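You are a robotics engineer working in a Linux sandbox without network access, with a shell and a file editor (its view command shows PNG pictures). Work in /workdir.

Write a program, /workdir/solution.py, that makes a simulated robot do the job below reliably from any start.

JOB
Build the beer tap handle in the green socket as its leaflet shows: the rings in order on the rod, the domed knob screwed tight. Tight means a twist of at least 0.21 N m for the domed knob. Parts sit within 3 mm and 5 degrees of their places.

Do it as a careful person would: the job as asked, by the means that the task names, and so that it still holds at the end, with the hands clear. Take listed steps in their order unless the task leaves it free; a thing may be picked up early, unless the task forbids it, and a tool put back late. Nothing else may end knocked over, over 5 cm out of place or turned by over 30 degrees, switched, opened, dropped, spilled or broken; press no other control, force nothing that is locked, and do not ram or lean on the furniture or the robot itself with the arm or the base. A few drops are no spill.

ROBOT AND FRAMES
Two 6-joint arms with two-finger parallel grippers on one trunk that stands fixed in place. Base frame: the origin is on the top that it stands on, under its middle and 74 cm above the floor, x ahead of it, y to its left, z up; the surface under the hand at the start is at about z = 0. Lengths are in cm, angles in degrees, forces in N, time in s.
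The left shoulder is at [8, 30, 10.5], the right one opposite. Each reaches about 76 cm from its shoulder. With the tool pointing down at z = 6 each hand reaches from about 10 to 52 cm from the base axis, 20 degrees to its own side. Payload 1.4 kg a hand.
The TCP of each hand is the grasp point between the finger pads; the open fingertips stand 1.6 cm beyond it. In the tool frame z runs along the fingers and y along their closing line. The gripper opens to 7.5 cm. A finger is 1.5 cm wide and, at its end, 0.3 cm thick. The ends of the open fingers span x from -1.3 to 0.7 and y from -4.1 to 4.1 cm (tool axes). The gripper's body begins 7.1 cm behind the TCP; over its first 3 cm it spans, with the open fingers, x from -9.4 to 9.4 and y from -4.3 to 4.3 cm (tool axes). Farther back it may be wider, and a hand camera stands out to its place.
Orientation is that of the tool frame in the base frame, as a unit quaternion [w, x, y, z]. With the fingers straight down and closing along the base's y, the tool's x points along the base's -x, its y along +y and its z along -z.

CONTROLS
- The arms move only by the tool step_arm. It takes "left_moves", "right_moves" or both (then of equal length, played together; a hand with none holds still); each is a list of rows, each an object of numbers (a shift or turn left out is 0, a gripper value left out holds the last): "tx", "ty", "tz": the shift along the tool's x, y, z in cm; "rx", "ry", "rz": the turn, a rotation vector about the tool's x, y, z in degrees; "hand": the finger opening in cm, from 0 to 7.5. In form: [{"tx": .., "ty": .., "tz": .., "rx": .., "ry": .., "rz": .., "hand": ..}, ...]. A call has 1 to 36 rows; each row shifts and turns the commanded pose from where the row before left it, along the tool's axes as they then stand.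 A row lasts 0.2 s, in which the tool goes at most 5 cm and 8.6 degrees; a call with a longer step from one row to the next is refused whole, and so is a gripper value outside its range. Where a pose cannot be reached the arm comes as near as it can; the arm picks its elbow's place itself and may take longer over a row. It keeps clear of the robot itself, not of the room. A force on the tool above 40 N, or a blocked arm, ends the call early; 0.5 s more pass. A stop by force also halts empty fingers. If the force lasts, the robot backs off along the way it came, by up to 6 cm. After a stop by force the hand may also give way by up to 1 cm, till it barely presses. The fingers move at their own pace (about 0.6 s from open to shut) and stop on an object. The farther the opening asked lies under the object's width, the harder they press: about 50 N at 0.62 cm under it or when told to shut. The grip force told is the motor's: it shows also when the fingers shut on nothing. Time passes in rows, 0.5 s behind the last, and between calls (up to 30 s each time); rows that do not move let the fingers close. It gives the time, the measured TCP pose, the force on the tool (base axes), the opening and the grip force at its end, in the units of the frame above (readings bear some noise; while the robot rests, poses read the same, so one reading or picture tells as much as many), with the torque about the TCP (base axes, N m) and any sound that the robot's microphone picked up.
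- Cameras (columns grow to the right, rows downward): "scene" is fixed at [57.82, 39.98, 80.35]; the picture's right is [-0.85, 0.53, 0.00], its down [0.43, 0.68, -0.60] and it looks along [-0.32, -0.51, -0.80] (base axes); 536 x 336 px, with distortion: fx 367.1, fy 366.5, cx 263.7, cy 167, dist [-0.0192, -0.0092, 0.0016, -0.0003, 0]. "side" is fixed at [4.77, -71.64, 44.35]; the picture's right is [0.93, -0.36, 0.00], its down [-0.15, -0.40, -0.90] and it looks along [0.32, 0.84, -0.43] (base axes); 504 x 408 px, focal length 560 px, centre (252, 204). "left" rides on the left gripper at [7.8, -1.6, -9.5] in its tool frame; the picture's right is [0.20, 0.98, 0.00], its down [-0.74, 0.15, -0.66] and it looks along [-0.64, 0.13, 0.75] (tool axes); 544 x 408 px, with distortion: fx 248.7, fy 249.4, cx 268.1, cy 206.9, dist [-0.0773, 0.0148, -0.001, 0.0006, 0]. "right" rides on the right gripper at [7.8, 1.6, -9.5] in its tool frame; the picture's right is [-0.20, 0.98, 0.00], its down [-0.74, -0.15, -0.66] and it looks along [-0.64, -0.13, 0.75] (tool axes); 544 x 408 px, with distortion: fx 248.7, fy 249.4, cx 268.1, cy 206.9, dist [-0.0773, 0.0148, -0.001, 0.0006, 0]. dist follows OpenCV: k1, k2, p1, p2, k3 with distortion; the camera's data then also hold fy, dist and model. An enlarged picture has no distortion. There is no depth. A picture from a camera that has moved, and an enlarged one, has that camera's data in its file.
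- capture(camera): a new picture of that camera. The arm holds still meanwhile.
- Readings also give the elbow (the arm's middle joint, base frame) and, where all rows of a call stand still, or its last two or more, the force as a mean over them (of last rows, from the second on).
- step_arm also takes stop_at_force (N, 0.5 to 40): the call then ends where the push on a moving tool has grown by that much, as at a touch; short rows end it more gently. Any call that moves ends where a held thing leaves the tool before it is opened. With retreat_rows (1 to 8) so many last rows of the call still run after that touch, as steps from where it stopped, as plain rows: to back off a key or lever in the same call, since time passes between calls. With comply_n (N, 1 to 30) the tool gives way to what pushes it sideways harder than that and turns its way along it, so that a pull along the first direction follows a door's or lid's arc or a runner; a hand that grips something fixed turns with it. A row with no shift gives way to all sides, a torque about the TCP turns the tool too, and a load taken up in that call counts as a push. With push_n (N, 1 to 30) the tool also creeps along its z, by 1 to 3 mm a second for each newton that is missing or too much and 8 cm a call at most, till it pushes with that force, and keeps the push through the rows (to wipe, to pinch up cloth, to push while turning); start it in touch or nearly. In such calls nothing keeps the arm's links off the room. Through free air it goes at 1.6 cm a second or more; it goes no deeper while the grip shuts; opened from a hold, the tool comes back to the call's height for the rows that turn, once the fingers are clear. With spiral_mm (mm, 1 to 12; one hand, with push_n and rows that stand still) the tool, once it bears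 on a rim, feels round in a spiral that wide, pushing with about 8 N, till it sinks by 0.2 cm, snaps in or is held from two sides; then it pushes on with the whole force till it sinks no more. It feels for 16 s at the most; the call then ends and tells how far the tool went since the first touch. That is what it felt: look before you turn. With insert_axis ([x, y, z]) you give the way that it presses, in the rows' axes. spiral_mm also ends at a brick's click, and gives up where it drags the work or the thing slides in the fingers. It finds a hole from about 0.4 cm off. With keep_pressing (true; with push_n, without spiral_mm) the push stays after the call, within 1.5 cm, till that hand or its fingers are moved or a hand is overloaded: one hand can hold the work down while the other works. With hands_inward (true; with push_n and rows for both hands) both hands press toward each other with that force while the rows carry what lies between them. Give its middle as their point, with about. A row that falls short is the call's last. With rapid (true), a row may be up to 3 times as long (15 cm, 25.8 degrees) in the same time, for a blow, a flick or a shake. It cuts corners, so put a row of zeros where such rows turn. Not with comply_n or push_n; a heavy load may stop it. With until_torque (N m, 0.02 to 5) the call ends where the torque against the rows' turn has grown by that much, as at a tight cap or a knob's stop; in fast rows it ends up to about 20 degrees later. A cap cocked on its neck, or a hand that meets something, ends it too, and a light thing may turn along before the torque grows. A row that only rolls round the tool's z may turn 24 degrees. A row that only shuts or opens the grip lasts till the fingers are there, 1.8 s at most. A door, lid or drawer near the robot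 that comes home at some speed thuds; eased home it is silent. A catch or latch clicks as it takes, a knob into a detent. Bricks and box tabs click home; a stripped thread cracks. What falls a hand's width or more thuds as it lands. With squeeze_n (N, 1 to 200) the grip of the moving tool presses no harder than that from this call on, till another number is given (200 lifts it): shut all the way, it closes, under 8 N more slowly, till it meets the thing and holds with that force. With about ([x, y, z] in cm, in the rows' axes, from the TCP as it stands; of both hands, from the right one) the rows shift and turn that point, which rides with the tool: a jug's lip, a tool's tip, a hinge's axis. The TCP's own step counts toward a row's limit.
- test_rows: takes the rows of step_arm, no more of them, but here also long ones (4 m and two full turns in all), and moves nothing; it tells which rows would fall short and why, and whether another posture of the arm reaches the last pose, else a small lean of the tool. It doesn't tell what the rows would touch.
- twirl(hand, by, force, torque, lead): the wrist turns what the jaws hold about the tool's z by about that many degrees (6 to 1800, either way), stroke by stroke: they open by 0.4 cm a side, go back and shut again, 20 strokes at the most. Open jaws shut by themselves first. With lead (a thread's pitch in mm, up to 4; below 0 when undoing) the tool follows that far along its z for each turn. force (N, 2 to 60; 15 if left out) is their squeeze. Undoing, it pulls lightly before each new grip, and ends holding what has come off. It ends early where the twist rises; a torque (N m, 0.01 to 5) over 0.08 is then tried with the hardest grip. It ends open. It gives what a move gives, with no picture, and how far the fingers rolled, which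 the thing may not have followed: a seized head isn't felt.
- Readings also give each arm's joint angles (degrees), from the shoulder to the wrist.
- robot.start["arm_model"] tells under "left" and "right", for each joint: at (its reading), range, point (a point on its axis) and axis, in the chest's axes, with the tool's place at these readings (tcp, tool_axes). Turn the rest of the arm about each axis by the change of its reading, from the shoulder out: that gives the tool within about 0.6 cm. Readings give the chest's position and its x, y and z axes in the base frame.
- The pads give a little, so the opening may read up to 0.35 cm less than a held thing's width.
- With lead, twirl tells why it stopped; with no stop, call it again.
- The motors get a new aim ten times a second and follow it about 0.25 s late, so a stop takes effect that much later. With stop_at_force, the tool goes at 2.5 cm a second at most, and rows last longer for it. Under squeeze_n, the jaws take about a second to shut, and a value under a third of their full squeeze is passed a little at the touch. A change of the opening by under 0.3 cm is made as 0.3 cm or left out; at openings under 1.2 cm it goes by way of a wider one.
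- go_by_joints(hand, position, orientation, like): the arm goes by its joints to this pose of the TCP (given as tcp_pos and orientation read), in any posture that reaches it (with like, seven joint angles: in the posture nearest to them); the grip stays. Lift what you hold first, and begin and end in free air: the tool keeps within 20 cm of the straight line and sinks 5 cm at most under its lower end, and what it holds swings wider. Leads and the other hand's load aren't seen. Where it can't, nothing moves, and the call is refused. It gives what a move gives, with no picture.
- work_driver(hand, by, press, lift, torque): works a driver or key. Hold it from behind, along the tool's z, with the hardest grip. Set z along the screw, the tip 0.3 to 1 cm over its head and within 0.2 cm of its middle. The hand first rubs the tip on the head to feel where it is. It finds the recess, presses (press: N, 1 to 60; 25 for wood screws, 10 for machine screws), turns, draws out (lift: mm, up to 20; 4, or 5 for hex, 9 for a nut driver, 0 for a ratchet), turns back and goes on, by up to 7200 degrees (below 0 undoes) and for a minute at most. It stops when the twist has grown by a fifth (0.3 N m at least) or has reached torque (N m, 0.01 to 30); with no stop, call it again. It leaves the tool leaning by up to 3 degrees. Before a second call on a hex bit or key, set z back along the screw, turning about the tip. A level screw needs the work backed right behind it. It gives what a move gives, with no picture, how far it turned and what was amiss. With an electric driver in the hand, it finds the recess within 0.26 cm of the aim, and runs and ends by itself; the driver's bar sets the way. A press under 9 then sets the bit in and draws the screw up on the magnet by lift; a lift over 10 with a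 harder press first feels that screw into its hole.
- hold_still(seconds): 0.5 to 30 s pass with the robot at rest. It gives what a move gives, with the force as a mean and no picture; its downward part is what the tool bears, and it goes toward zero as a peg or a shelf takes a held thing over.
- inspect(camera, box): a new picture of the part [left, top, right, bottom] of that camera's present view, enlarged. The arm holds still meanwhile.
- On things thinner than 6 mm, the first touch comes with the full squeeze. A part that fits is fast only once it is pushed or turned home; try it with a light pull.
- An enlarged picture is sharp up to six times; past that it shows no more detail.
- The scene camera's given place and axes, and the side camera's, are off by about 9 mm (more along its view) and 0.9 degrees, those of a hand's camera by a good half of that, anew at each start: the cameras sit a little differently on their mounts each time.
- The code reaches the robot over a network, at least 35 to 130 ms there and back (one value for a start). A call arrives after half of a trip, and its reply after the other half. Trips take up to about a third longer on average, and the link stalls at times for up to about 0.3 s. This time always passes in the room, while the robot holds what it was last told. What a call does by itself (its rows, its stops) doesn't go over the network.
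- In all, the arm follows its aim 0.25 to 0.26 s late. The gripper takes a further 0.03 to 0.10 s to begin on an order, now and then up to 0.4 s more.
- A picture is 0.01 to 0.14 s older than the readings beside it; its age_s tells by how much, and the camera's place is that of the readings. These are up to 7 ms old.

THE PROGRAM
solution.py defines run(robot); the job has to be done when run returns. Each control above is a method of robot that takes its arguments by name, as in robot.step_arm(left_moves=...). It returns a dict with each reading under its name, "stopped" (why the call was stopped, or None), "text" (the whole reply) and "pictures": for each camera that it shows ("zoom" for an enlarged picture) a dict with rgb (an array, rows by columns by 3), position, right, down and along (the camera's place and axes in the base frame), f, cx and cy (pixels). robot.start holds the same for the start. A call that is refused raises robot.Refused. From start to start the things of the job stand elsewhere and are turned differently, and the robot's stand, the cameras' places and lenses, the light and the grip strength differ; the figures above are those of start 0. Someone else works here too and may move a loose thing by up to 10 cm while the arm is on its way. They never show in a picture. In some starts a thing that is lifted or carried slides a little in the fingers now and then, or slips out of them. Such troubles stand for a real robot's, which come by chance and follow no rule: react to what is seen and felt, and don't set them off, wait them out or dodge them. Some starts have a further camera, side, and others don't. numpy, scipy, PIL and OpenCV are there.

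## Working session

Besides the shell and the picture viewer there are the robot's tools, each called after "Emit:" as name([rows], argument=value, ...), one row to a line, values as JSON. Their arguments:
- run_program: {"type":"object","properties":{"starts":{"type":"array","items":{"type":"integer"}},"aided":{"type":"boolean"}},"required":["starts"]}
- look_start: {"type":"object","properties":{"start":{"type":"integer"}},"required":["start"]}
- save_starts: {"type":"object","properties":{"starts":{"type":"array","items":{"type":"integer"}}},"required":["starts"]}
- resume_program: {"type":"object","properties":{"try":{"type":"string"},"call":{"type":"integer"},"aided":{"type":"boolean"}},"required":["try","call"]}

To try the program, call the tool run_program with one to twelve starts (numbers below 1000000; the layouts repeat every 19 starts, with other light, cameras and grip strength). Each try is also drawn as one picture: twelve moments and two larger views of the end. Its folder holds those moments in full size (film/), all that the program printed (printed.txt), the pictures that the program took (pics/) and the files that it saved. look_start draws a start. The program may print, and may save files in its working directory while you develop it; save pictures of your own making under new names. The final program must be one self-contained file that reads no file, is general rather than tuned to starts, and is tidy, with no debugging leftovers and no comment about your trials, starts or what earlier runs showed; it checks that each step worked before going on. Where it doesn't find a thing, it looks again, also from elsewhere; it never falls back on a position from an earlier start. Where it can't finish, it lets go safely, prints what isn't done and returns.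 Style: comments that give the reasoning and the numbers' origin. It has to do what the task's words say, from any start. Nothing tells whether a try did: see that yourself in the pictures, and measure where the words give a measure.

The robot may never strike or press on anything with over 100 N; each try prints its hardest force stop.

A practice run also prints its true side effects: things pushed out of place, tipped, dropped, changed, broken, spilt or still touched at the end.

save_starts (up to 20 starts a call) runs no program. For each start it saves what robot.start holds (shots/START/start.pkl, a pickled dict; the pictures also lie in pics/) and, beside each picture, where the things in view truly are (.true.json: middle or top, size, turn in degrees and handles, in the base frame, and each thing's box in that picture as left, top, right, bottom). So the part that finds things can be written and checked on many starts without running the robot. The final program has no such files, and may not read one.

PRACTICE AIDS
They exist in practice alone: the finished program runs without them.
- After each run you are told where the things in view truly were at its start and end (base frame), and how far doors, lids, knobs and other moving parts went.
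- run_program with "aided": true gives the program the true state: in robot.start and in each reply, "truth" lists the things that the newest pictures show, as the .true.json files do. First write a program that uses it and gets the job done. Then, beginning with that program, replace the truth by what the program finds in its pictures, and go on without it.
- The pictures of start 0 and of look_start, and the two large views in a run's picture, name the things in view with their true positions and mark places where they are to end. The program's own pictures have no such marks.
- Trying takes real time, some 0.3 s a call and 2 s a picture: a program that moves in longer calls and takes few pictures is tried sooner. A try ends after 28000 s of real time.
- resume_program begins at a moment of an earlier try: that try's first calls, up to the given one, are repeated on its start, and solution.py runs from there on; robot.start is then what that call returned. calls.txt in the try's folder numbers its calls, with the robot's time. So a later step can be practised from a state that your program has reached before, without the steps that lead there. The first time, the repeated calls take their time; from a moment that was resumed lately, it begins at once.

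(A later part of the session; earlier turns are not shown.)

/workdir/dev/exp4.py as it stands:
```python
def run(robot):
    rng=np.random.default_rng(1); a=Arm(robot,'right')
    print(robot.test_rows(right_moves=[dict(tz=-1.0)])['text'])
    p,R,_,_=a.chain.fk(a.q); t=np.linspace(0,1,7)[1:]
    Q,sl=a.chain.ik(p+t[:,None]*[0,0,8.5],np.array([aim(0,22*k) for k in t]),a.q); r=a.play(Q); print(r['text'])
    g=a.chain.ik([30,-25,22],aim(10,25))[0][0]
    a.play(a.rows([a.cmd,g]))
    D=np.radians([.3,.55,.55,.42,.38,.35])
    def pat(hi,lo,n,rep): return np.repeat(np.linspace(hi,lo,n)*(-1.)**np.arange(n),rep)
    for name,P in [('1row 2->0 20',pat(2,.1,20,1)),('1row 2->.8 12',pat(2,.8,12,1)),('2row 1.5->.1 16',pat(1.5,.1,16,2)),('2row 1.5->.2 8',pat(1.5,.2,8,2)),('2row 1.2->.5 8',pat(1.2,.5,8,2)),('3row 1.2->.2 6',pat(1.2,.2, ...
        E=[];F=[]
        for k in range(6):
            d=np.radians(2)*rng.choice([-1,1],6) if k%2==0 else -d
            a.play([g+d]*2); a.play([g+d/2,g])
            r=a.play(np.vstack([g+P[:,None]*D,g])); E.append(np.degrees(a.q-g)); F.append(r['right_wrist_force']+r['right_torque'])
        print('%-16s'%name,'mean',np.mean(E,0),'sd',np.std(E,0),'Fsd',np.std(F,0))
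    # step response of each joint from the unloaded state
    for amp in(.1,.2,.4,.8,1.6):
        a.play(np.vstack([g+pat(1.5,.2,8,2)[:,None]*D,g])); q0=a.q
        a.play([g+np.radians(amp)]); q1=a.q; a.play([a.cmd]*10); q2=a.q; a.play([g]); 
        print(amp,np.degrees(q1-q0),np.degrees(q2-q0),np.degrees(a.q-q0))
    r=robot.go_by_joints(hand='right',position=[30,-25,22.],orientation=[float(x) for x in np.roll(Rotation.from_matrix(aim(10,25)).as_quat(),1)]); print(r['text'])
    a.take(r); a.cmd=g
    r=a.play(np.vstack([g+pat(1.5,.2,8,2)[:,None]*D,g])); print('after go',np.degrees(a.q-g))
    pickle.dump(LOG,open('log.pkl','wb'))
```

```bash
mkdir -p /workdir/src && cd /workdir
cat > src/a_head.py <<'EOF'
"""Builds the beer tap handle: rod into the socket, six rings onto the rod, knob screwed tight.

Lengths are in cm, forces in N; angles are in radians unless a name or comment says degrees.
"""
import itertools
from dataclasses import dataclass

import cv2
import numpy as np
from scipy import ndimage
from scipy.optimize import least_squares
from scipy.spatial.transform import Rotation

UP = np.array([0.0, 0.0, 1.0])
EYE = np.eye(3)


class Trouble(Exception):
    """A step did not work; the message says what was seen or felt."""


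# ---------------------------------------------------------------- geometry

def rot(vector):
    return Rotation.from_rotvec(vector).as_matrix()


def rotvec(matrix):
    return Rotation.from_matrix(matrix).as_rotvec()


def unit(v):
    return v / (np.linalg.norm(v, axis=-1, keepdims=True) + 1e-12)


def grid(*axes):
    return np.stack(np.meshgrid(*axes, indexing="ij"), -1).reshape(-1, len(axes))


def spin(degrees):
    """Turn(s) about the vertical."""
    return rot(np.multiply.outer(np.radians(degrees), UP))


def aim(yaw, tilt):
    """Tool axes with the fingers pointing down, leaning by tilt towards the heading yaw (degrees)."""
    return spin(yaw) @ rot(np.multiply.outer(np.radians(tilt), [0, -1, 0])) @ np.diag([-1.0, 1.0, -1.0])


def heading(R):
    """The yaw of aim() that belongs to these tool axes."""
    return np.degrees(np.arctan2(-R[..., 0, 1], R[..., 1, 1]))


def lean_to(axis):
    """The shortest turn that takes the vertical to this axis."""
    return rot(unit(np.cross(UP, axis)) * np.arccos(np.clip(axis[2], -1, 1)))


def wrap(angle, period):
    return (angle + period / 2) % period - period / 2


@dataclass
class Pose:
    p: np.ndarray
    R: np.ndarray

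    def __matmul__(self, other):
        return Pose(self.p + self.R @ other.p, self.R @ other.R)

    def __call__(self, points):
        return self.p + np.asarray(points) @ self.R.T

    def inverse(self):
        return Pose(-self.R.T @ self.p, self.R.T)

    def shifted(self, by):
        return Pose(self.p + by, self.R)

    def turned(self, turn, about):
        return Pose(about + turn @ (self.p - about), turn @ self.R)

    def lean(self):
        """Degrees between the z axis and the vertical."""
        return np.degrees(np.arccos(np.clip(self.R[2, 2], -1, 1)))

EOF
cat > src/c_vision.py <<'EOF'

# ---------------------------------------------------------------- pictures

class View:
    """A picture with its lens and the camera's pose (axes: right, down, along)."""

    def __init__(self, picture):
        self.rgb = picture["rgb"]
        axes = np.array([picture["right"], picture["down"], picture["along"]]).T
        self.pose = Pose(np.array(picture["position"], float), Rotation.from_matrix(axes).as_matrix())
        self.f = np.array([picture["f"], picture.get("fy", picture["f"])])
        self.centre = np.array([picture["cx"], picture["cy"]]) - 0.5   # pixel middles at whole numbers
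        self.dist = np.array(picture.get("dist", np.zeros(5)), float)
        self.size = np.array(self.rgb.shape[1::-1])
        self.hidden = np.zeros(self.rgb.shape[:2], np.uint8)           # 1 where the own hand is in the way
        self.q = None                                                  # the arm's joints at the time
        # Logarithms make an edge as strong in shadow as in light; the 20 keeps dark grain down.
        self.log = np.log(cv2.GaussianBlur(self.rgb.astype(np.float32), (0, 0), 0.9) + 20)

    def project(self, local):
        """Pixels of points given in the camera's axes."""
        x, y = np.moveaxis(local[..., :2] / np.maximum(local[..., 2:], 0.01), -1, 0)
        k1, k2, p1, p2, k3 = self.dist
        r2 = np.minimum(x * x + y * y, 3)
        gain = 1 + k1 * r2 + k2 * r2 ** 2 + k3 * r2 ** 3
        bent = [x * gain + 2 * p1 * x * y + p2 * (r2 + 2 * x * x), y * gain + p1 * (r2 + 2 * y * y) + 2 * p2 * x * y]
        return np.stack(bent, -1) * self.f + self.centre

    def pixels(self, points):
        return self.project((np.asarray(points) - self.pose.p) @ self.pose.R)

    def rays(self, pixels):
        xy = (np.atleast_2d(pixels).astype(float) - self.centre) / self.f
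        xy = cv2.undistortPoints(xy[:, None], EYE, self.dist)[:, 0]
        return unit(np.c_[xy, np.ones(len(xy))] @ self.pose.R.T)

    def on_level(self, pixels, z):
        rays = self.rays(pixels)
        return self.pose.p + rays * (z - self.pose.p[2]) / np.minimum(rays[:, 2:], -0.01)

    def shows(self, pixels, margin=3):
        """Whether these pixels lie in the picture and off the hand."""
        inside = ((pixels > margin) & (pixels < self.size - 1 - margin)).all(-1)
        u, v = np.moveaxis(np.clip(pixels, 0, self.size - 1).astype(int), -1, 0)
        return inside & (self.hidden[v, u] == 0)

    def sample(self, pixels, image=None):
        image = self.log if image is None else image
        flat = np.asarray(pixels, np.float32).reshape(len(pixels), -1, 2)
        values = cv2.remap(image, flat[..., 0], flat[..., 1], cv2.INTER_LINEAR, borderMode=cv2.BORDER_REPLICATE)
        return values.reshape(np.shape(pixels)[:-1] + image.shape[2:])

    def normals(self, points, tangents):
        pixels = self.pixels(points)
        along = unit(self.pixels(points + 0.01 * tangents) - pixels)
        return pixels, along[:, ::-1] * [-1, 1]

    def edges(self, pixels, normals, span):
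        """Offset and weight (0 to 1) of the nearest clear edge within span pixels along each normal."""
        steps = np.arange(-span - 1, span + 1.01, 0.5)
        across = pixels[:, None] + normals[:, None] * steps[:, None]
        sideways = normals[:, None, ::-1] * [1, -1]
        profile = sum(self.sample(across + k * sideways) for k in (-1.5, 0, 1.5)) / 3
        slope, steps = np.linalg.norm(profile[:, 4:] - profile[:, :-4], axis=2), steps[2:-2]
        middle = slope[:, 1:-1]
        peaks = np.pad(middle * ((middle >= slope[:, :-2]) & (middle > slope[:, 2:])), ((0, 0), (1, 1)))
        best = np.argmax(np.minimum(peaks, 0.25) * np.exp(-0.5 * (steps / (0.6 * span)) ** 2), 1)
        best, row = np.clip(best, 1, len(steps) - 2), np.arange(len(best))
        a, b, c = (slope[row, best + k] for k in (-1, 0, 1))
        offsets = steps[best] + 0.5 * np.clip(0.5 * (a - c) / np.minimum(a - 2 * b + c, -1e-6), -1, 1)
        return offsets, np.clip((peaks[row, best] - 0.02) / 0.08, 0, 1) * self.shows(pixels)


# An outline is an array of rows (point, tangent) in a thing's own axes.

def arc(centre, radius, count, start=0.0, end=2 * np.pi):
    a = start + (np.arange(count) + 0.5) / count * (end - start)
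    return np.c_[centre + radius * np.c_[np.cos(a), np.sin(a), 0 * a], -np.sin(a), np.cos(a), 0 * a]


def line(start, end, count):
    start, end = np.array(start, float), np.array(end, float)
    part = (np.arange(count)[:, None] + 0.5) / count
    return np.c_[start + part * (end - start), np.tile(unit(end - start), (count, 1))]


def path(corners, count):
    return np.vstack([line(a, b, count) for a, b in zip(corners[:-1], corners[1:])])


def silhouette(points, eye, count):
    """The outer outline of a convex body with these corner points, as seen from eye."""
    facing = lean_to(unit(points.mean(0) - eye))
    local = (points - eye) @ facing
    flat = local[:, :2] / local[:, 2:]
    hull = cv2.convexHull(flat.astype(np.float32), returnPoints=False)[:, 0]
    hull = np.r_[hull, hull[0]]
    run = np.r_[0, np.cumsum(np.linalg.norm(np.diff(flat[hull], axis=0), axis=1))]
    at = (np.arange(count) + 0.5) / count * run[-1]
    side = np.searchsorted(run, at) - 1
    a, b = points[hull[side]], points[hull[side + 1]]
    return np.c_[a + (b - a) * ((at - run[side]) / (run[side + 1] - run[side]))[:, None], unit(b - a)]


def placed(outline, view, pose):
    """Points and tangents, in the view's frame of reference, of the outline that a thing at pose shows."""
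    rows = outline(pose.inverse()(view.pose.p))
    return pose(rows[:, :3]), rows[:, 3:] @ pose.R.T


def match(view, outline, poses, reach):
    """Slides each pose's outline over the picture by up to reach cm. Gives the best one and its edge score."""
    distance = np.linalg.norm(poses[0].p - view.pose.p)
    scale = view.f[0] / distance
    step = max(1.0, scale / 14)                                        # cells of about 0.7 mm
    small = cv2.resize(view.log, None, fx=1 / step, fy=1 / step, interpolation=cv2.INTER_AREA)
    gx, gy = (cv2.Sobel(small, cv2.CV_32F, *order) / 4 for order in ((1, 0), (0, 1)))
    # Doubled angles, so that an edge counts the same whichever side is brighter.
    field = np.dstack([(gx * gx - gy * gy).sum(2), 2 * (gx * gy).sum(2)])
    field /= np.linalg.norm(field, axis=2, keepdims=True) + 0.08 ** 2
    k = int(reach * scale / step) + 1
    field = np.pad(cv2.GaussianBlur(field, (0, 0), 1.0), ((2 * k, 2 * k), (2 * k, 2 * k), (0, 0)))
    best = (-1.0, poses[0])
    for pose in poses:
        pixels, normals = view.normals(*placed(outline, view, pose))
        score = np.zeros((2 * k + 1, 2 * k + 1), np.float32)
        for (u, v), (nu, nv) in zip(np.round((pixels + 0.5) / step - 0.5).astype(int) + k, normals):
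            if 0 <= u < field.shape[1] - 2 * k and 0 <= v < field.shape[0] - 2 * k:
                score += field[v:v + 2 * k + 1, u:u + 2 * k + 1] @ np.float32([nu * nu - nv * nv, 2 * nu * nv])
        if score.max() / len(pixels) > best[0]:
            v, u = np.unravel_index(score.argmax(), score.shape)
            ray = view.rays(view.pixels(pose.p) + np.array([u - k, v - k]) * step)[0]
            best = (score.max() / len(pixels), Pose(view.pose.p + ray * np.linalg.norm(pose.p - view.pose.p), pose.R))
    return best[1], best[0]


def fit(sights, pose, spread, prior=None, spans=(10, 6, 4, 3, 2, 2)):
    """Moves a thing's pose till its outlines lie on the pictures' edges.

    sights: (view, outline) pairs. spread: how far the pose may plausibly lie from prior, as three shifts and
    three turns in the prior's axes. Gives the pose and the share of the visible outline that lies on edges.
    """
    prior, stiffness = prior or pose, np.diag(1 / np.square(spread))
    for span in spans:
        slopes, gaps, weights, visible = [], [], [], 0
        for view, outline in sights:
            points, tangents = placed(outline, view, pose)
            pixels, normals = view.normals(points, tangents)
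            moves = [*prior.R.T, *(np.cross(axis, points - pose.p) for axis in prior.R.T)]
            slopes.append(np.array([((view.pixels(points + 1e-4 * m) - pixels) * normals).sum(1) for m in moves]).T * 1e4)
            gap, weight = view.edges(pixels, normals, span)
            gaps.append(gap)
            weights.append(weight)
            visible += max(view.shows(pixels).sum(), len(pixels) / 2)
        slope, gap, weight = np.vstack(slopes), np.concatenate(gaps), np.concatenate(weights)
        off = np.r_[(pose.p - prior.p) @ prior.R, rotvec(pose.R @ prior.R.T) @ prior.R]
        move = np.zeros(6)
        for _ in range(8):                                             # reweighting drops the stray edges
            trust = weight / (1 + ((slope @ move - gap) / max(0.5, span / 4)) ** 2) ** 2
            move = np.linalg.solve(slope.T @ (slope * trust[:, None]) + stiffness, slope.T @ (trust * gap) - stiffness @ off)
        pose = Pose(pose.p + prior.R @ move[:3], rot(prior.R @ move[3:]) @ pose.R)
    return pose, np.sum((np.abs(slope @ move - gap) < 1) & (weight > 0.2)) / visible

EOF
python3 - <<'EOF'
import json,glob,numpy as np
# distances of parts from leaflet foot and sleeves
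for s in range(19):
    T={}
    for f in glob.glob(f'/workdir/shots/{s}/pics/*.true.json'):
        for t in json.load(open(f))['things']: T.setdefault((t['name'],round(t['centre'][1])),t)
    if not T: continue
    rod=[t for t in T.values() if t['name']=='core rod']
    lf=[t for t in T.values() if t['name']=='leaflet' and -35<t['centre'][1]<15]
    parts=[t for t in T.values() if any(k in t['name'] for k in('ring','barrel','knob')) and t['size'][0]<4.5]
    print(s,rod[0]['centre'][:2] if rod else None,[(l['centre'],l['size'],l['yaw']) for l in lf],[tuple(np.round(p['centre'][:2]).astype(int).tolist()) for p in parts])
EOF
```

```text
0 [43.0, -17.0] [([60.4, -9.3, 13.3], [42.0, 19.3, 26.5], -91.0)] [(48, 15), (30, -24), (34, -17), (38, 13), (45, 7), (34, 5), (46, 21)]
1 [43.0, -27.0] [([62.4, -16.5, 13.3], [42.0, 19.3, 26.5], -92.0)] [(37, -31), (29, -12), (46, -11), (28, -22), (40, 2), (27, -37), (37, 10)]
2 [38.0, -22.0] [] [(20, -12), (29, -26), (36, 11), (21, -20), (42, -7), (19, 1), (31, 3)]
3 [43.6, -28.4] [([62.9, -6.6, 13.3], [42.0, 19.3, 26.5], -89.0)] [(36, 10), (48, -28), (24, -16), (28, -31), (30, -20), (40, -41), (48, -14)]
4 [33.0, -22.0] [([52.1, -11.0, 13.3], [42.0, 19.3, 26.5], -89.0)] [(17, -3), (19, -10), (22, 5), (33, 4), (36, -14), (27, -29), (19, 14)]
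5 [42.9, -26.7] [([62.4, -17.5, 13.3], [42.0, 19.3, 26.5], -90.0)] [(14, -24), (40, -35), (48, -3), (22, -20), (32, 0), (48, -29), (47, -17)]
6 [38.0, -22.0] [([57.3, -14.2, 13.3], [42.0, 19.3, 26.5], -88.0)] [(26, 6), (27, -29), (40, 6), (14, -23), (27, 13), (39, -4), (18, -10)]
7 [33.0, -27.0] [([52.4, -16.0, 13.3], [42.0, 19.3, 26.5], -88.0)] [(37, -21), (15, -16), (27, -1), (37, -14), (29, -37), (17, -9), (25, 12)]
8 [38.0, -22.0] [([55.9, -15.7, 13.3], [42.0, 19.3, 26.5], -93.0)] [(30, -20), (17, -19), (48, 12), (28, -30), (18, 4), (17, -9), (32, 7)]
9 [43.2, -32.5] [([61.9, -20.0, 13.3], [42.0, 19.3, 26.5], -90.0)] [(41, 0), (26, -11), (47, -16), (36, -10), (32, 9), (47, -25), (43, -5)]
10 [43.0, -17.0] [] [(31, -13), (23, -26), (24, 5), (31, -31), (36, 6), (32, -23), (24, -10)]
11 [38.0, -17.0] [([56.9, -5.0, 13.3], [42.0, 19.3, 26.5], -90.0)] [(34, 6), (40, 13), (29, 11), (42, -29), (18, -1), (42, -6), (28, 19)]
12 [43.0, -22.0] [] [(20, -9), (47, -13), (41, 11), (40, 3), (33, 2), (27, -32), (24, 5)]
13 [43.0, -17.0] [] [(46, -9), (26, -4), (37, 11), (26, -18), (18, 2), (36, -15), (27, 12)]
14 [38.0, -22.0] [([56.9, -10.0, 13.3], [42.0, 19.3, 26.5], -90.0)] [(35, -2), (29, -37), (22, 16), (42, 2), (41, -13), (30, -21), (28, 0)]
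15 [43.2, -32.2] [([62.1, -21.3, 13.3], [42.0, 19.3, 26.5], -88.0)] [(32, -5), (48, -25), (40, 1), (44, -9), (22, -26), (28, -38), (48, 10)]
17 [28.0, -22.0] [([47.4, -13.5, 13.3], [42.0, 19.3, 26.5], -90.0)] [(19, -27), (19, -21), (16, 9), (28, -32), (18, 1), (12, -6), (26, 8)]
18 [38.0, -22.0] [([55.1, -17.5, 13.3], [42.0, 19.3, 26.5], -89.0)] [(32, 0), (30, -32), (22, -14), (38, -36), (31, 7), (30, -23), (41, -14)]
```

```bash
cd /workdir && cat > src/d_arm.py <<'EOF'

# ---------------------------------------------------------------- arms

class Chain:
    """One arm's joints as the robot describes them. All methods take many postures at once."""

    def __init__(self, start, name):
        model, chest, axes = start["arm_model"][name], np.array(start["chest position"]), np.array(start["chest axes"])
        self.used = [i for i, (low, high) in enumerate(model["range"]) if high > low]
        self.rest = np.radians(model["at"])[self.used]
        self.low, self.high = np.radians(model["range"])[self.used].T
        self.points = np.array(model["point"])[self.used] @ axes + chest
        self.axes = unit(np.array(model["axis"])[self.used] @ axes)
        self.tool = Pose(np.array(model["tcp"]) @ axes + chest,
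                         Rotation.from_matrix((np.array(model["tool_axes"]) @ axes).T).as_matrix())

    def frames(self, q):
        """The tool's place and axes, and each joint's axis and a point on it."""
        q = np.atleast_2d(q)
        turns = rot((self.axes * (q - self.rest)[:, :, None]).reshape(-1, 3)).reshape(len(q), 6, 3, 3)
        R, shift = np.tile(EYE, (len(q), 1, 1)), np.zeros((len(q), 3))
        axes, points = np.empty((2, len(q), 6, 3))
        for i in range(6):
            axes[:, i], points[:, i] = R @ self.axes[i], R @ self.points[i] + shift
            R = R @ turns[:, i]
            shift = points[:, i] - R @ self.points[i]
        return R @ self.tool.p + shift, R @ self.tool.R, axes, points

    def solve(self, p, R, seed=None, frames=None):
        """Joint angles for tool poses, and the degrees left to the nearest joint limit (negative: no reach)."""
        p = np.atleast_2d(p)
        R = np.broadcast_to(R, (len(p), 3, 3))
        if seed is None:                                   # the start posture, swung and rolled towards the pose
            wrist = p + R @ ((self.points[4] - self.tool.p) @ self.tool.R) - self.points[0]
            swing = np.arctan2(wrist[:, 1], wrist[:, 0])
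            seed = np.tile(self.rest, (len(p), 1))
            seed[:, 0] = swing * self.axes[0, 2]
            seed[:, 5] = wrap(np.radians(heading(R)) - swing, 2 * np.pi) * self.axes[5, 2]
        q = np.array(np.broadcast_to(seed, (len(p), 6)))
        for _ in range(30):                                # damped Newton steps; a radian counts like 20 cm
            at, turned, axes, points = (frames or self.frames)(q)
            miss = np.c_[p - at, 20 * rotvec(R @ turned.transpose(0, 2, 1))]
            if np.abs(miss).max() < 1e-3:
                break
            J = np.concatenate([np.cross(axes, at[:, None] - points), 20 * axes], 2)
            step = np.linalg.solve(J @ J.transpose(0, 2, 1) + 0.2 * np.eye(6), J @ miss[:, :, None])[:, :, 0]
            q += step * np.minimum(1, 0.4 / (np.abs(step).max(1, keepdims=True) + 1e-9))
        slack = np.degrees(np.minimum(q - self.low, self.high - q).min(1))
        return q, np.where(np.abs(miss).max(1) < 0.02, slack, -99)


# A finger's sections along the tool's z: (z, how far back in x, thickness). Measured in the hand cameras' pictures.
FINGER = [(1.6, -0.8, 0.3), (0.5, -1.7, 0.5), (-1.0, -2.8, 0.8), (-2.5, -4.4, 1.4), (-4.0, -6.6, 1.9),
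          (-5.5, -9.8, 2.4), (-6.6, -9.8, 2.4)]


def finger_points(side, width):
    return np.vstack([grid(np.linspace(back, 0.55, int((0.55 - back) / 1.5) + 2),
                           side * (width / 2 + np.array([0, thick])), [z]) for z, back, thick in FINGER])


def finger_outline(width):
    """The edges of both fingers that face the hand camera, in the tool's axes."""
    outer = np.array([[0.49, 0.31, 1.6], [0.51, 0.8, -1.25], [0.57, 2.32, -5.0]]) + [0, width / 2, 0]
    inner = np.array([[0.39, 0.06, 1.6], [-0.75, 0.05, 1.6], [-3.19, 0.05, -1.8]]) + [0, width / 2, 0]
    rows = np.vstack([path(outer, 14), line(outer[0], inner[0], 4), line(*inner[:2], 6), line(*inner[1:], 16)])
    return np.vstack([rows, rows * [1, -1, 1, 1, -1, 1]])


class Arm:
    """Moves one arm in true coordinates, in spite of soft joints and readings that are some degrees off."""

    # How far each joint's command must lead before the joint slides, and how much stiffer than the motor's
    # spring the friction holds until then. Both were measured as command minus reading after moves.
    DEAD_BAND = np.radians([0.3, 0.55, 0.55, 0.42, 0.38, 0.35])
    STICKING = np.array([1.2, 1.8, 1.8, 1.8, 1.6, 1.4])
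    # The plausible size of each error that calibration solves for, six numbers each: the joints' zeros, their sag
    # under the hand's weight, their scale, the base's pose (the socket defines the frame) and the camera's mount.
    ERROR_SPREAD = np.array([[0.03] * 6, [0.015] * 6, [0.01] * 6, [2, 2, 0.5, 0.015, 0.015, 0.02],
                             [0.5, 0.5, 0.5, 0.006, 0.006, 0.006]])

    def __init__(self, robot, name):
        self.robot, self.name, self.side = robot, name, 1 if name == "left" else -1
        self.chain = Chain(robot.start, name)
        self.lens = View(robot.start["pictures"][name])
        self.mount = self.chain.tool.inverse() @ self.lens.pose
        self.errors = np.zeros((5, 6))
        self.sightings = []              # (joints, camera pose as the socket's picture gives it, socket's middle)
        self.tcp_in_camera = None
        self.load = np.zeros((0, 3))     # corner points of what the hand holds, in the tool's axes
        self.bias = np.zeros(6)          # the part of command minus reading that is not friction
        self.read(robot.start)
        self.command = self.q.copy()

    # -- where the hand truly is

    def frames(self, q, errors=None):
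        zeros, sag, scale, base, _ = self.errors if errors is None else errors
        p, R, axes, points = self.chain.frames(q)
        weight_at = p + R @ [-4.4, 0, -14]
        moment = (np.cross(weight_at[:, None] - points, -UP) * axes).sum(2) / 30
        p, R, axes, points = self.chain.frames(q + zeros + sag * moment + scale * (q - self.chain.rest))
        stand = Pose(base[:3], EYE).turned(rot(base[3:]), self.chain.points[0] + base[:3])
        return stand(p), stand.R @ R, axes @ stand.R.T, stand(points)

    def tool(self, q=None):
        p, R, _, _ = self.frames(self.q if q is None else q)
        return Pose(p[0], R[0])

    def true_mount(self, errors=None):
        off = (self.errors if errors is None else errors)[4]
        return Pose(self.mount.p + off[:3], rot(off[3:]) @ self.mount.R)

    def camera(self, q=None):
        return self.tool(q) @ self.true_mount()

    def solve(self, p, R, seed=None):
        return self.chain.solve(p, R, seed, self.frames)

    def calibrate(self):
        """Fits the errors to the sightings of the socket (good to 0.5 mm and 0.15 degrees) and of the fingers."""
        q = np.array([s[0] for s in self.sightings])
        seen_R = np.array([s[1].R for s in self.sightings])
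        marks = np.array([s[2] for s in self.sightings])
        in_camera = np.array([pose.inverse()(mark) for _, pose, mark in self.sightings])

        def misfit(x):
            errors = x.reshape(5, 6) * self.ERROR_SPREAD
            mount = self.true_mount(errors)
            p, R, _, _ = self.frames(q, errors)
            shift = p + np.einsum("nij,nj->ni", R, mount(in_camera)) - marks
            turn = np.degrees(rotvec(seen_R @ (R @ mount.R).transpose(0, 2, 1)))
            fingers = [] if self.tcp_in_camera is None else (mount.inverse().p - self.tcp_in_camera) / [0.02, 0.02, 0.06]
            return np.r_[shift.ravel() / 0.05, turn.ravel() / 0.15, fingers, x]

        best = least_squares(misfit, (self.errors / self.ERROR_SPREAD).ravel(), loss="soft_l1", f_scale=3, max_nfev=15)
        self.errors = best.x.reshape(5, 6) * self.ERROR_SPREAD

    def sight_fingers(self):
        """Finds how the camera sits on the hand from the empty fingers' outline at two openings."""
        sights = []
        for width in (4.0, 7.5):
            self.grip(width)
            view = View(self.robot.inspect(camera=self.name, box=[160, 120, 400, 300])["pictures"]["zoom"])
            view.pose = Pose(np.zeros(3), EYE)
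            sights.append((view, lambda eye, rows=finger_outline(self.width): rows))
        given = self.mount.inverse()
        guess, _ = match(*sights[1], [given.shifted([0, 0, d]) for d in np.arange(-1.6, 1.7, 0.4)], 1.5)
        pose, share = fit(sights, guess, [0.5] * 3 + [0.004] * 3, given, spans=(12, 10, 8, 6, 4, 3, 2, 2))
        if share > 0.5:
            self.tcp_in_camera = pose.p
        return share > 0.5

    # -- pictures

    def look(self, points=None):
        """A picture from the hand camera, enlarged on these points if any are given."""
        if points is None:
            view = View(self.robot.capture(camera=self.name)["pictures"][self.name])
        else:
            self.lens.pose, size = self.camera(), self.lens.size
            pixels = np.clip(self.lens.pixels(points), 0, size)
            low, high = pixels.min(0), pixels.max(0)
            half = size / 2 * np.clip(((high - low) / size).max(), 1 / 6, 0.9)     # sharp up to six times
            middle = np.clip((low + high) / 2, half, size - half)
            box = [int(b) for b in np.r_[middle - half, middle + half]]
            view = View(self.robot.inspect(camera=self.name, box=box)["pictures"]["zoom"])
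        read = view.pose @ self.mount.inverse()            # a picture tells the pose with more digits than a reply
        self.q = view.q = self.chain.solve(read.p, read.R, self.q)[0][0]
        view.pose = self.camera()
        view.hidden = self.hand_mask(view)
        return view

    def hand_mask(self, view):
        mask, to_camera = np.zeros(view.hidden.shape, np.uint8), self.true_mount().inverse()
        body = grid([-9.8, -4, 1], np.linspace(-5.5, 5.5, 5), [-6, -9])
        for points in (finger_points(-1, self.width), finger_points(1, self.width), body, self.load):
            if len(points):
                cv2.fillConvexPoly(mask, cv2.convexHull(view.project(to_camera(points)).astype(np.int32)), 1)
        return cv2.dilate(mask, np.ones((7, 7), np.uint8))

    # -- moving

    def read(self, reply):
        w, x, y, z = reply[self.name + "_orientation"]
        joints = np.radians(reply[self.name + "_joint angles"])[self.chain.used]
        self.q = self.chain.solve(reply[self.name + "_tcp_pos"], Rotation.from_quat([x, y, z, w]).as_matrix(), joints)[0][0]
        self.width = reply[self.name + "_gripper_width"]
        self.force = np.array(reply[self.name + "_wrist_force"])
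        self.torque = np.array(reply[self.name + "_torque"])
        self.reply = reply

    def send(self, commands, **options):
        """Plays joint commands as rows. Raises Trouble if the robot cuts the move short."""
        for first in range(0, len(commands), 36):
            batch = np.vstack([self.command, commands[first:first + 36]])
            p, R, _, _ = self.chain.frames(batch)
            back = R[:-1].transpose(0, 2, 1)
            steps = np.c_[np.einsum("nij,nj->ni", back, np.diff(p, axis=0)), np.degrees(rotvec(back @ R[1:]))]
            rows = [dict(zip(("tx", "ty", "tz", "rx", "ry", "rz"), step.tolist())) for step in steps]
            self.call(rows, **options)
            self.command = batch[-1]

    def call(self, rows, **options):
        reply = self.robot.step_arm(**{self.name + "_moves": rows}, **options)
        self.read(reply)
        if reply["stopped"] or "out of reach" in reply["text"]:
            self.command, self.bias = self.q.copy(), np.zeros(6)       # the robot starts anew from where it stands
            raise Trouble(f"the {self.name} arm stopped short: {reply['stopped'] or 'out of reach'}")

    def grip(self, width, squeeze=200):
        self.call([{"hand": float(width)}, {}, {}], squeeze_n=squeeze)

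    def follow(self, postures, free=True):
        """Goes through the postures, each joint's command leading by what its friction takes."""
        lead, before, commands = self.command - self.q - self.bias, self.q, []
        for q in postures:
            wanted = lead + self.STICKING * (q - before)
            lead, before = np.clip(wanted, -self.DEAD_BAND, self.DEAD_BAND), q
            commands.append(q + self.bias + lead)
        self.send(np.array(commands))
        if free:                         # a joint that slid and still missed shows an offset, such as a load's sag
            slid = np.abs(lead) > 0.99 * self.DEAD_BAND
            self.bias = np.clip(self.bias + 0.7 * slid * (postures[-1] - self.q), -0.03, 0.03)

    def glide(self, pose, pace=1.5, free=True):
        """A straight move, at most pace cm and three times as many degrees a row."""
        now = self.tool()
        turn = rotvec(pose.R @ now.R.T)
        count = int(max(np.linalg.norm(pose.p - now.p), np.degrees(np.linalg.norm(turn)) / 3) / pace) + 1
        part = np.arange(1, count + 1)[:, None] / count
        postures, slack = self.solve(now.p + part * (pose.p - now.p), rot(part * turn) @ now.R, self.q)
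        if slack.min() < 0:
            raise Trouble(f"the {self.name} arm cannot reach along the line")
        self.follow(postures, free)

    def settle(self, pose, within=0.04, tries=6):
        """Corrects in free air till the tool is this near the pose; a degree counts like 0.15 cm."""
        for _ in range(tries):
            now = self.tool()
            if max(np.linalg.norm(pose.p - now.p), 0.15 * np.degrees(np.linalg.norm(rotvec(pose.R @ now.R.T)))) < within:
                return
            self.glide(pose)

    def shake(self, strength=2.0, count=10):
        """A fading tremor about the command. It leaves the joints free of friction, and works a part into a fit."""
        swings = np.r_[np.linspace(strength, 0.1, count) * (-1.0) ** np.arange(count), 0]
        self.send(self.command + swings[:, None] * self.DEAD_BAND)

    # -- keeping clear

    def clearance(self, postures, room, width=None, skip=()):
        """For each posture, the least distance of hand, load and forearm from the things in the room."""
        width = self.width if width is None else width
        camera = self.mount.p + [0.8, 0, -0.9]
        hand = np.vstack([finger_points(-1, width), finger_points(1, width), self.load,
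                          grid(np.linspace(-9.4, 0.8, 8), np.linspace(-4.5, 4.5, 7), [-7.1, -9.8]),
                          camera + grid([-1.5, 0, 1.5], [-1.5, 1.5], [-1.5, 0, 1.5]), np.linspace([-1.5, 0, -13], camera, 8)])
        p, R, _, joints = self.frames(postures)
        back = R.transpose(0, 2, 1)
        forearm = joints[:, 2:3] + np.linspace(0.3, 1, 7)[:, None] * (joints[:, 3:4] - joints[:, 2:3])
        links = np.concatenate([p[:, None] + grid([-4.4], [0], [-12, -15, -18]) @ back, joints[:, 4:5], forearm], 1)
        return np.minimum(room.distance(p[:, None] + hand @ back, skip).min(1),
                          room.distance(links, skip).min(1) - 4.2)     # the links are 8.4 cm thick

    def route(self, goal, room, skip=()):
        """Postures that lead to goal with 1.5 cm to spare (less only if an end has less), or None."""
        ends = np.array([self.q, goal])
        need = min(1.5, self.clearance(ends, room, skip=skip).min() - 0.3)

        def free(a, b):
            return self.clearance(np.linspace(a, b, int(np.abs(a - b).max() / 0.03) + 3), room, skip=skip).min() > need

        if free(*ends):
            return list(ends)
        p, R, _, _ = self.frames(ends)
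        random = np.random.default_rng(0)
        for attempt in range(150):       # up and over, ever higher and wider
            via = p + random.normal(0, min(attempt / 10, 6), (2, 3))
            via[:, 2] = random.uniform(np.minimum(p[:, 2], 23), np.minimum(p[:, 2] + 4 + attempt, 25))
            via, slack = self.solve(via, R if attempt % 2 else aim(heading(R), 28))
            if slack.min() > 3 and free(ends[0], via[0]) and free(via[1], ends[1]) and free(*via):
                return [ends[0], *via, ends[1]]
        return None

    def travel(self, goal, room, skip=()):
        """Goes to the posture round the things in the room. Tells whether there was a way."""
        way = self.route(goal, room, skip)
        if way is None:
            return False
        postures = []
        for a, b in zip(way[:-1], way[1:]):
            p, R, _, _ = self.frames(np.linspace(a, b, 21))
            shift = 20 * np.linalg.norm(np.diff(p, axis=0), axis=1).max()
            turn = 20 * np.degrees(np.linalg.norm(rotvec(R[:-1].transpose(0, 2, 1) @ R[1:]), axis=1).max())
            part = np.linspace(0, 1, int(max(shift / 3, turn / 5.5)) + 3)[1:, None]
            part -= 0.04 * np.sin(2 * np.pi * part)        # softer at both ends, a quarter faster between
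            postures += list(a + part * (b - a))
        self.follow(np.array(postures))
        return True

EOF
cat > src/b_things.py <<'EOF'

# ---------------------------------------------------------------- the things of the job

@dataclass(frozen=True)
class Kind:
    """A turned part as it stands on the table: its wall as (radius, height) pairs from the foot up, and its bore."""
    name: str
    wall: tuple
    bore: float

    @property
    def height(self):
        return self.wall[-1][1]

    @property
    def radius(self):
        return max(r for r, _ in self.wall)

    def corners(self, count=48):
        return np.vstack([arc(z * UP, r, count)[:, :3] for r, z in self.wall])

    def outline(self, eye):
        rows = [silhouette(self.corners(), eye, 64)]
        for (radius, z), outward in ((self.wall[0], -1), (self.wall[-1], 1)):
            if self.bore and (eye[2] - z) * outward > 0:   # a face that the eye sees adds its bore and its near rim
                near = np.arctan2(eye[1], eye[0])
                rows += [arc(z * UP, self.bore, 20), arc(z * UP, radius, 20, near - 1.3, near + 1.3)]
        return np.vstack(rows)


# The parts in the leaflet's order, with their measures.
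RINGS = [Kind("brown foot ring", ((1.25, 0), (1.45, 2.2)), 0.55),
         Kind("pale ring", ((1.45, 0), (1.6, 1.6)), 0.55),
         Kind("red cone ring", ((1.6, 0), (1.95, 2.4)), 0.55),
         Kind("black ring", ((1.95, 0), (2.1, 1.5)), 0.55),
         Kind("label barrel", ((2.1, 0), (2.1, 3.0)), 0.55),
         Kind("oak shoulder ring", ((2.1, 0), (1.6, 1.6)), 0.55)]
KNOB = Kind("domed knob", ((1.6, 0), (1.6, 1.9), (1.4, 2.5), (0.9, 3.0), (0.2, 3.2)), 0)
PARTS = RINGS + [KNOB]

SOCKET_TOP, PLATE_TOP, PLATE_HALF, HEX_HOLE = 2.36, 0.89, np.array([3.47, 4.47]), 1.117


def hexagon(radius, z):
    a = np.radians(np.arange(7) * 60)
    return np.c_[radius * np.cos(a), radius * np.sin(a), np.full(7, z)]


def socket_outline(eye):
    """The four screw heads, the hex hole's rim and the plate's edges against the table."""
    rows = [arc(centre, 0.355, 12) for centre in grid([-2.5, 2.5], [-3.5, 3.5], [1.0])]
    rows.append(path(hexagon(HEX_HOLE, SOCKET_TOP), 8))
    corners = np.array([(-1, -1), (1, -1), (1, 1), (-1, 1), (-1, -1)]) * PLATE_HALF
    for a, b in zip(corners[:-1], corners[1:]):
        middle = (a + b) / 2
        z = 0 if (eye[:2] - middle) @ middle > 0 else PLATE_TOP
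        rows.append(line([*(0.9 * a + 0.1 * middle), z], [*(0.9 * b + 0.1 * middle), z], 14))
    return np.vstack(rows)

EOF
cat > build.sh <<'EOF'
#!/bin/sh
# usage: ./build.sh [extra files appended]
cd /workdir && cat src/a_*.py src/c_*.py src/b_*.py src/d_*.py src/e_*.py src/f_*.py src/g_*.py "$@" 2>/dev/null > solution.py; python3 -m py_compile solution.py && wc -l solution.py
EOF
chmod +x build.sh
```

```text
(no output)
```

```bash
cd /workdir && cat > src/e_room.py <<'EOF'

# ---------------------------------------------------------------- the room

class TopView:
    """A picture redrawn as a map of a level plane, with its colours measured against the bare table's."""
    CELL = 0.25
    XS, YS = np.arange(4, 66, CELL), np.arange(-56, 56, CELL)

    def __init__(self, view, z):
        self.points = grid(self.XS, self.YS, [z]).reshape(len(self.XS), len(self.YS), 3)
        pixels = view.pixels(self.points)
        self.range = np.linalg.norm(self.points - view.pose.p, axis=2)
        self.shown = view.shows(pixels)
        self.colour = view.sample(pixels) - table_colour(view)

    def blobs(self, mask, least, most):
        """The points of each patch of mask whose area lies between least and most."""
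        labels, count = ndimage.label(ndimage.binary_opening(mask & self.shown))
        areas = np.bincount(labels.ravel()) * self.CELL ** 2
        return [self.points[labels == i] for i in range(1, count + 1) if least < areas[i] < most]


def table_colour(view):
    """The log colour of the table: the commonest one in the upper part of a whole hand picture."""
    colours = view.log[:view.size[1] // 2:6, ::6][view.hidden[:view.size[1] // 2:6, ::6] == 0]
    middle = np.median(colours, 0)
    for _ in range(5):
        middle = np.average(colours, 0, np.exp(-np.square((colours - middle) / 0.25).sum(1)) + 1e-9)
    return middle


def greenness(colour):
    return colour[..., 1] - (colour[..., 0] + colour[..., 2]) / 2


def warmth(colour):
    return colour[..., 0] - colour[..., 2]


class Room:
    """What the arms have to keep clear of: upright posts for known things, a distance map for all others."""
    CORNER, SHAPE = np.array([4.0, -60.0, 0.5]), (64, 120, 28)       # of the map, in cells of 1 cm

    def __init__(self, arms):
        self.posts = {"column": (0, 0, 6, 60)}                        # name: x, y, radius, height
        self.posts.update({arm.name + " base": (*arm.chain.points[0, :2], 6, 14) for arm in arms})
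        self.map = None

    def distance(self, points, skip=()):
        x, y, z = np.moveaxis(points, -1, 0)
        if self.map is None:             # nothing is known yet: keep above the rod, the tallest thing of the kit
            least = z - 17.5
        else:
            cells = np.moveaxis(points - self.CORNER, -1, 0)
            least = np.minimum(z + 1.0, ndimage.map_coordinates(self.map, cells, order=1, mode="nearest"))
        for name, (px, py, radius, height) in self.posts.items():
            if name not in skip:
                aside, above = np.hypot(x - px, y - py) - radius, z - height
                outside = np.hypot(np.maximum(aside, 0), np.maximum(above, 0))
                least = np.minimum(least, outside + np.minimum(np.maximum(aside, above), 0))
        return least

EOF
cat > src/f_job.py <<'EOF'

# ---------------------------------------------------------------- the job

class Job:
    def __init__(self, robot):
        self.robot = robot
        self.right, self.left = self.arms = [Arm(robot, "right"), Arm(robot, "left")]
        self.room = Room(self.arms)
        self.random = np.random.default_rng(0)
        self.socket = None               # pose of the socket's foot on the table
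        self.wide = []                   # (arm, whole picture) taken so far

    # -- getting ready

    def rise(self, arm):
        """The hand may start astride the rod: it goes straight up, leaning outward as the wrist needs up there."""
        arm.glide(Pose(arm.tool().p + 8.8 * UP, aim(0, 22)))

    def park(self, arm):
        goal = arm.solve(arm.chain.points[0] * [1, 1, 0] + [17, 7 * arm.side, 22], aim(15 * arm.side, 25))[0][0]
        if not arm.travel(goal, self.room):
            raise Trouble(f"no way to park the {arm.name} arm")

    def look_round(self, arm):
        view = arm.look()
        self.wide.append((arm, view))
        return view

    def viewpoints(self, arm, points, heights, count=600):
        """Free postures with the TCP at these heights from which the points are in sight, and their distances."""
        target, base, mount = points.mean(0), arm.chain.points[0], arm.true_mount()
        bearing = np.degrees(np.arctan2(*(target - base)[1::-1]))
        R = aim(bearing + self.random.uniform(-75, 75, count), self.random.uniform(6, 32, count))
        arm.lens.pose = mount
        rays = np.einsum("nij,nj->ni", R, arm.lens.rays(self.random.uniform([110, 30], [430, 170], (count, 2))))
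        offset = R @ mount.p
        distance = (self.random.uniform(*heights, count) + offset[:, 2] - target[2]) / np.maximum(-rays[:, 2], 0.05)
        p = target - rays * distance[:, None] - offset
        arm.lens.hidden = arm.hand_mask(arm.lens)
        good = arm.lens.shows(arm.lens.pixels((points - p[:, None]) @ R)).all(1) & (distance > 8) & (distance < 60)
        q, slack = arm.solve(p[good], R[good])
        free = (slack > 6) & (arm.clearance(q, self.room) > 2.2)
        return q[free], distance[good][free]

    def sight_socket(self, arm, guess, reach):
        """Enlarges the socket and gives its pose as this arm sees it, or None."""
        view = arm.look(guess(grid([-1, 1], [-1, 1], [0]) * (4 + reach / 2) + UP))
        along = unit(guess.p - view.pose.p)
        poses = [Pose(guess.p + k * reach * along, spin(a * reach) @ guess.R) for k in (-0.5, 0, 0.5) for a in (-1.2, 0, 1.2)]
        pose, _ = match(view, socket_outline, poses, reach)
        pose, share = fit([(view, socket_outline)], pose, [1, 1, 1, 0.1, 0.1, 0.1], spans=(12, 10, 8, 6, 4, 3, 2, 2))
        return (pose, view) if share > 0.65 else (None, view)

    def find_socket(self):
        """Looks across the table for a green patch of the plate's size, and checks its outline from close by."""
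        for arm, yaw in itertools.product(self.arms, (45, 15, 70)):
            base = arm.chain.points[0] * [1, 1, 0]
            if not arm.travel(arm.solve(base + [19, -5 * arm.side, 22], aim(-yaw * arm.side, 22))[0][0], self.room):
                continue
            top = TopView(self.look_round(arm), PLATE_TOP)
            boxes = [cv2.minAreaRect(np.float32(blob[:, :2])) for blob in top.blobs(greenness(top.colour) > 0.1, 25, 130)]
            for (x, y), (a, b), angle in sorted(boxes, key=lambda box: np.abs(np.sort(box[1]) - 2 * PLATE_HALF).sum())[:3]:
                pose, _ = self.sight_socket(arm, Pose(np.array([x, y, 0]), spin(wrap(angle + 90 * (a > b), 180))), 2.5)
                if pose is not None:
                    self.socket = Pose(pose.p * [1, 1, 0], spin(np.degrees(rotvec(pose.R)[2])))
                    self.room.posts.update(plate=(*pose.p[:2], 5.4, 1.1), boss=(*pose.p[:2], 2.0, SOCKET_TOP))
                    return
            self.park(arm)
        raise Trouble("the green socket was not found")

    def calibrate(self, arm, heights, count):
        """Sights the socket, which is screwed down, from postures as unlike each other as can be."""
        corners = self.socket(grid([-4, 4], [-5, 5], [0, 2]))
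        q, distance = self.viewpoints(arm, corners, heights)
        q = list(q[distance < distance.min(initial=99) + 14])
        chosen = [s[0] for s in arm.sightings]
        for _ in range(min(count, len(q))):
            gaps = [min([np.linalg.norm(a - b) for b in chosen], default=-np.linalg.norm(a - arm.q)) for a in q]
            chosen.append(q.pop(int(np.argmax(gaps))))
        chosen = chosen[len(arm.sightings):]
        while chosen:
            goal = chosen.pop(int(np.argmin([np.linalg.norm(a - arm.q) for a in chosen])))
            if arm.travel(goal, self.room):
                pose, view = self.sight_socket(arm, self.socket, 4.0 if len(arm.sightings) < 2 else 2.0)
                if pose is not None:
                    arm.sightings.append((view.q, self.socket @ pose.inverse() @ view.pose, self.socket(1.5 * UP)))
                    arm.calibrate()
                if self.room.map is None:
                    self.look_round(arm)
                if arm.tcp_in_camera is None:
                    arm.sight_fingers()

    def lookout(self, arm, wanted):
        """Takes a picture from the high posture that shows most of the wanted weight of the table's cells."""
        count, base = 300, arm.chain.points[0] * [1, 1, 0]
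        bearing, reach = self.random.uniform(-75, 25, count) * arm.side, self.random.uniform(15, 34, count)
        p = base + reach[:, None] * spin(bearing)[:, :, 0] + self.random.uniform(21, 23, (count, 1)) * UP
        R = aim(bearing + self.random.uniform(-80, 80, count), self.random.uniform(10, 30, count))
        q, slack = arm.solve(p, R)
        good = np.nonzero((slack > 4) & (arm.clearance(q, self.room) > 1.5))[0]
        arm.lens.pose = mount = arm.true_mount()
        arm.lens.hidden = arm.hand_mask(arm.lens)
        local = (CELLS - p[good, None]) @ R[good]
        gain = (arm.lens.shows(arm.lens.pixels(local), 25) & (np.linalg.norm(local - mount.p, axis=2) < 44)) @ wanted
        return gain.max(), q[good[gain.argmax()]]

CELLS = grid(np.arange(9, 55, 2.0), np.arange(-46, 40, 2.0), [1.0])
EOF
cat > dev/dbg.py <<'EOF'

# ======================= development only
import pickle, time
np.set_printoptions(precision=2,suppress=True,linewidth=170)
LOG=[]; TRUTH={}; NOTE=['']
def _truth(r):
    for t in r.get('truth') or []:
        if t['name'] not in('leaflet','pale slat'): TRUTH[t['name']]=t
class Spy:
    def __init__(s,robot): s._r=robot; s.start=robot.start; s.Refused=robot.Refused; s.n=0; s.t=0; _truth(robot.start)
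    def __getattr__(s,name):
        f=getattr(s._r,name)
        def g(**k):
            r=f(**k); s.n+=1; _truth(r); s.t=r.get('time',s.t); return r
        return g
_look=Arm.look
def look(self,points=None):
    v=_look(self,points)
    LOG.append(dict(kind='view',n=self.robot.n,arm=self.name,wide=points is None,q=v.q,pose=(v.pose.p,v.pose.R),tool=(self.tool().p,self.tool().R),f=v.f,c=v.centre,dist=v.dist,rgb=v.rgb,hidden=np.packbits(v.hidden),width=self.width,truth=dict(TRUTH),note=NOTE[0]))
    v.entry=LOG[-1]
    return v
Arm.look=look
def dump(job):
    S=None if job.socket is None else (job.socket.p,job.socket.R)
    pickle.dump(dict(log=LOG,socket=S,start={k:v for k,v in job.robot.start.items()},arms={a.name:dict(errors=a.errors,tcp=a.tcp_in_camera,sightings=[(q,p.p,p.R,m) for q,p,m in a.sightings]) for a in job.arms}),open('log.pkl','wb'))
EOF
cat > dev/exp5.py <<'EOF'
def run(robot):
    job=Job(Spy(robot))
    try:
        for a in job.arms: job.rise(a)
        job.park(job.left)
        job.find_socket(); print('socket',job.socket.p,np.degrees(rotvec(job.socket.R)),'true',np.array(TRUTH['core rod']['centre'])+[-5.5,12,0])
        job.calibrate(job.right,(21.5,23),5); job.park(job.right)
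        job.calibrate(job.left,(21.5,23),4); job.park(job.left)
        print([len(a.sightings) for a in job.arms],[a.tcp_in_camera for a in job.arms])
        for k in range(6):
            for a,v in job.wide: v.pose=a.camera(v.q)
            seen=sum(v.shows(v.pixels(CELLS),25)&(np.linalg.norm(CELLS-v.pose.p,axis=1)<44) for a,v in job.wide)
            w=.2**seen*np.exp(-np.linalg.norm(CELLS-job.socket.p,axis=1)/25)
            o=[job.lookout(a,w) for a in job.arms]; i=int(o[1][0]>o[0][0]); a=job.arms[i]
            job.park(job.arms[1-i]); ok=a.travel(o[i][1],job.room); job.look_round(a)
            print(a.name,ok,round(o[i][0],1),(seen==0).mean().round(2),end='; ')
        for a,v in job.wide: v.pose=a.camera(v.q); v.entry['pose']=(v.pose.p,v.pose.R)
    finally:
        dump(job); print('cpu',time.process_time())
EOF
./build.sh dev/dbg.py dev/exp5.py
```

```text
823 solution.py
```

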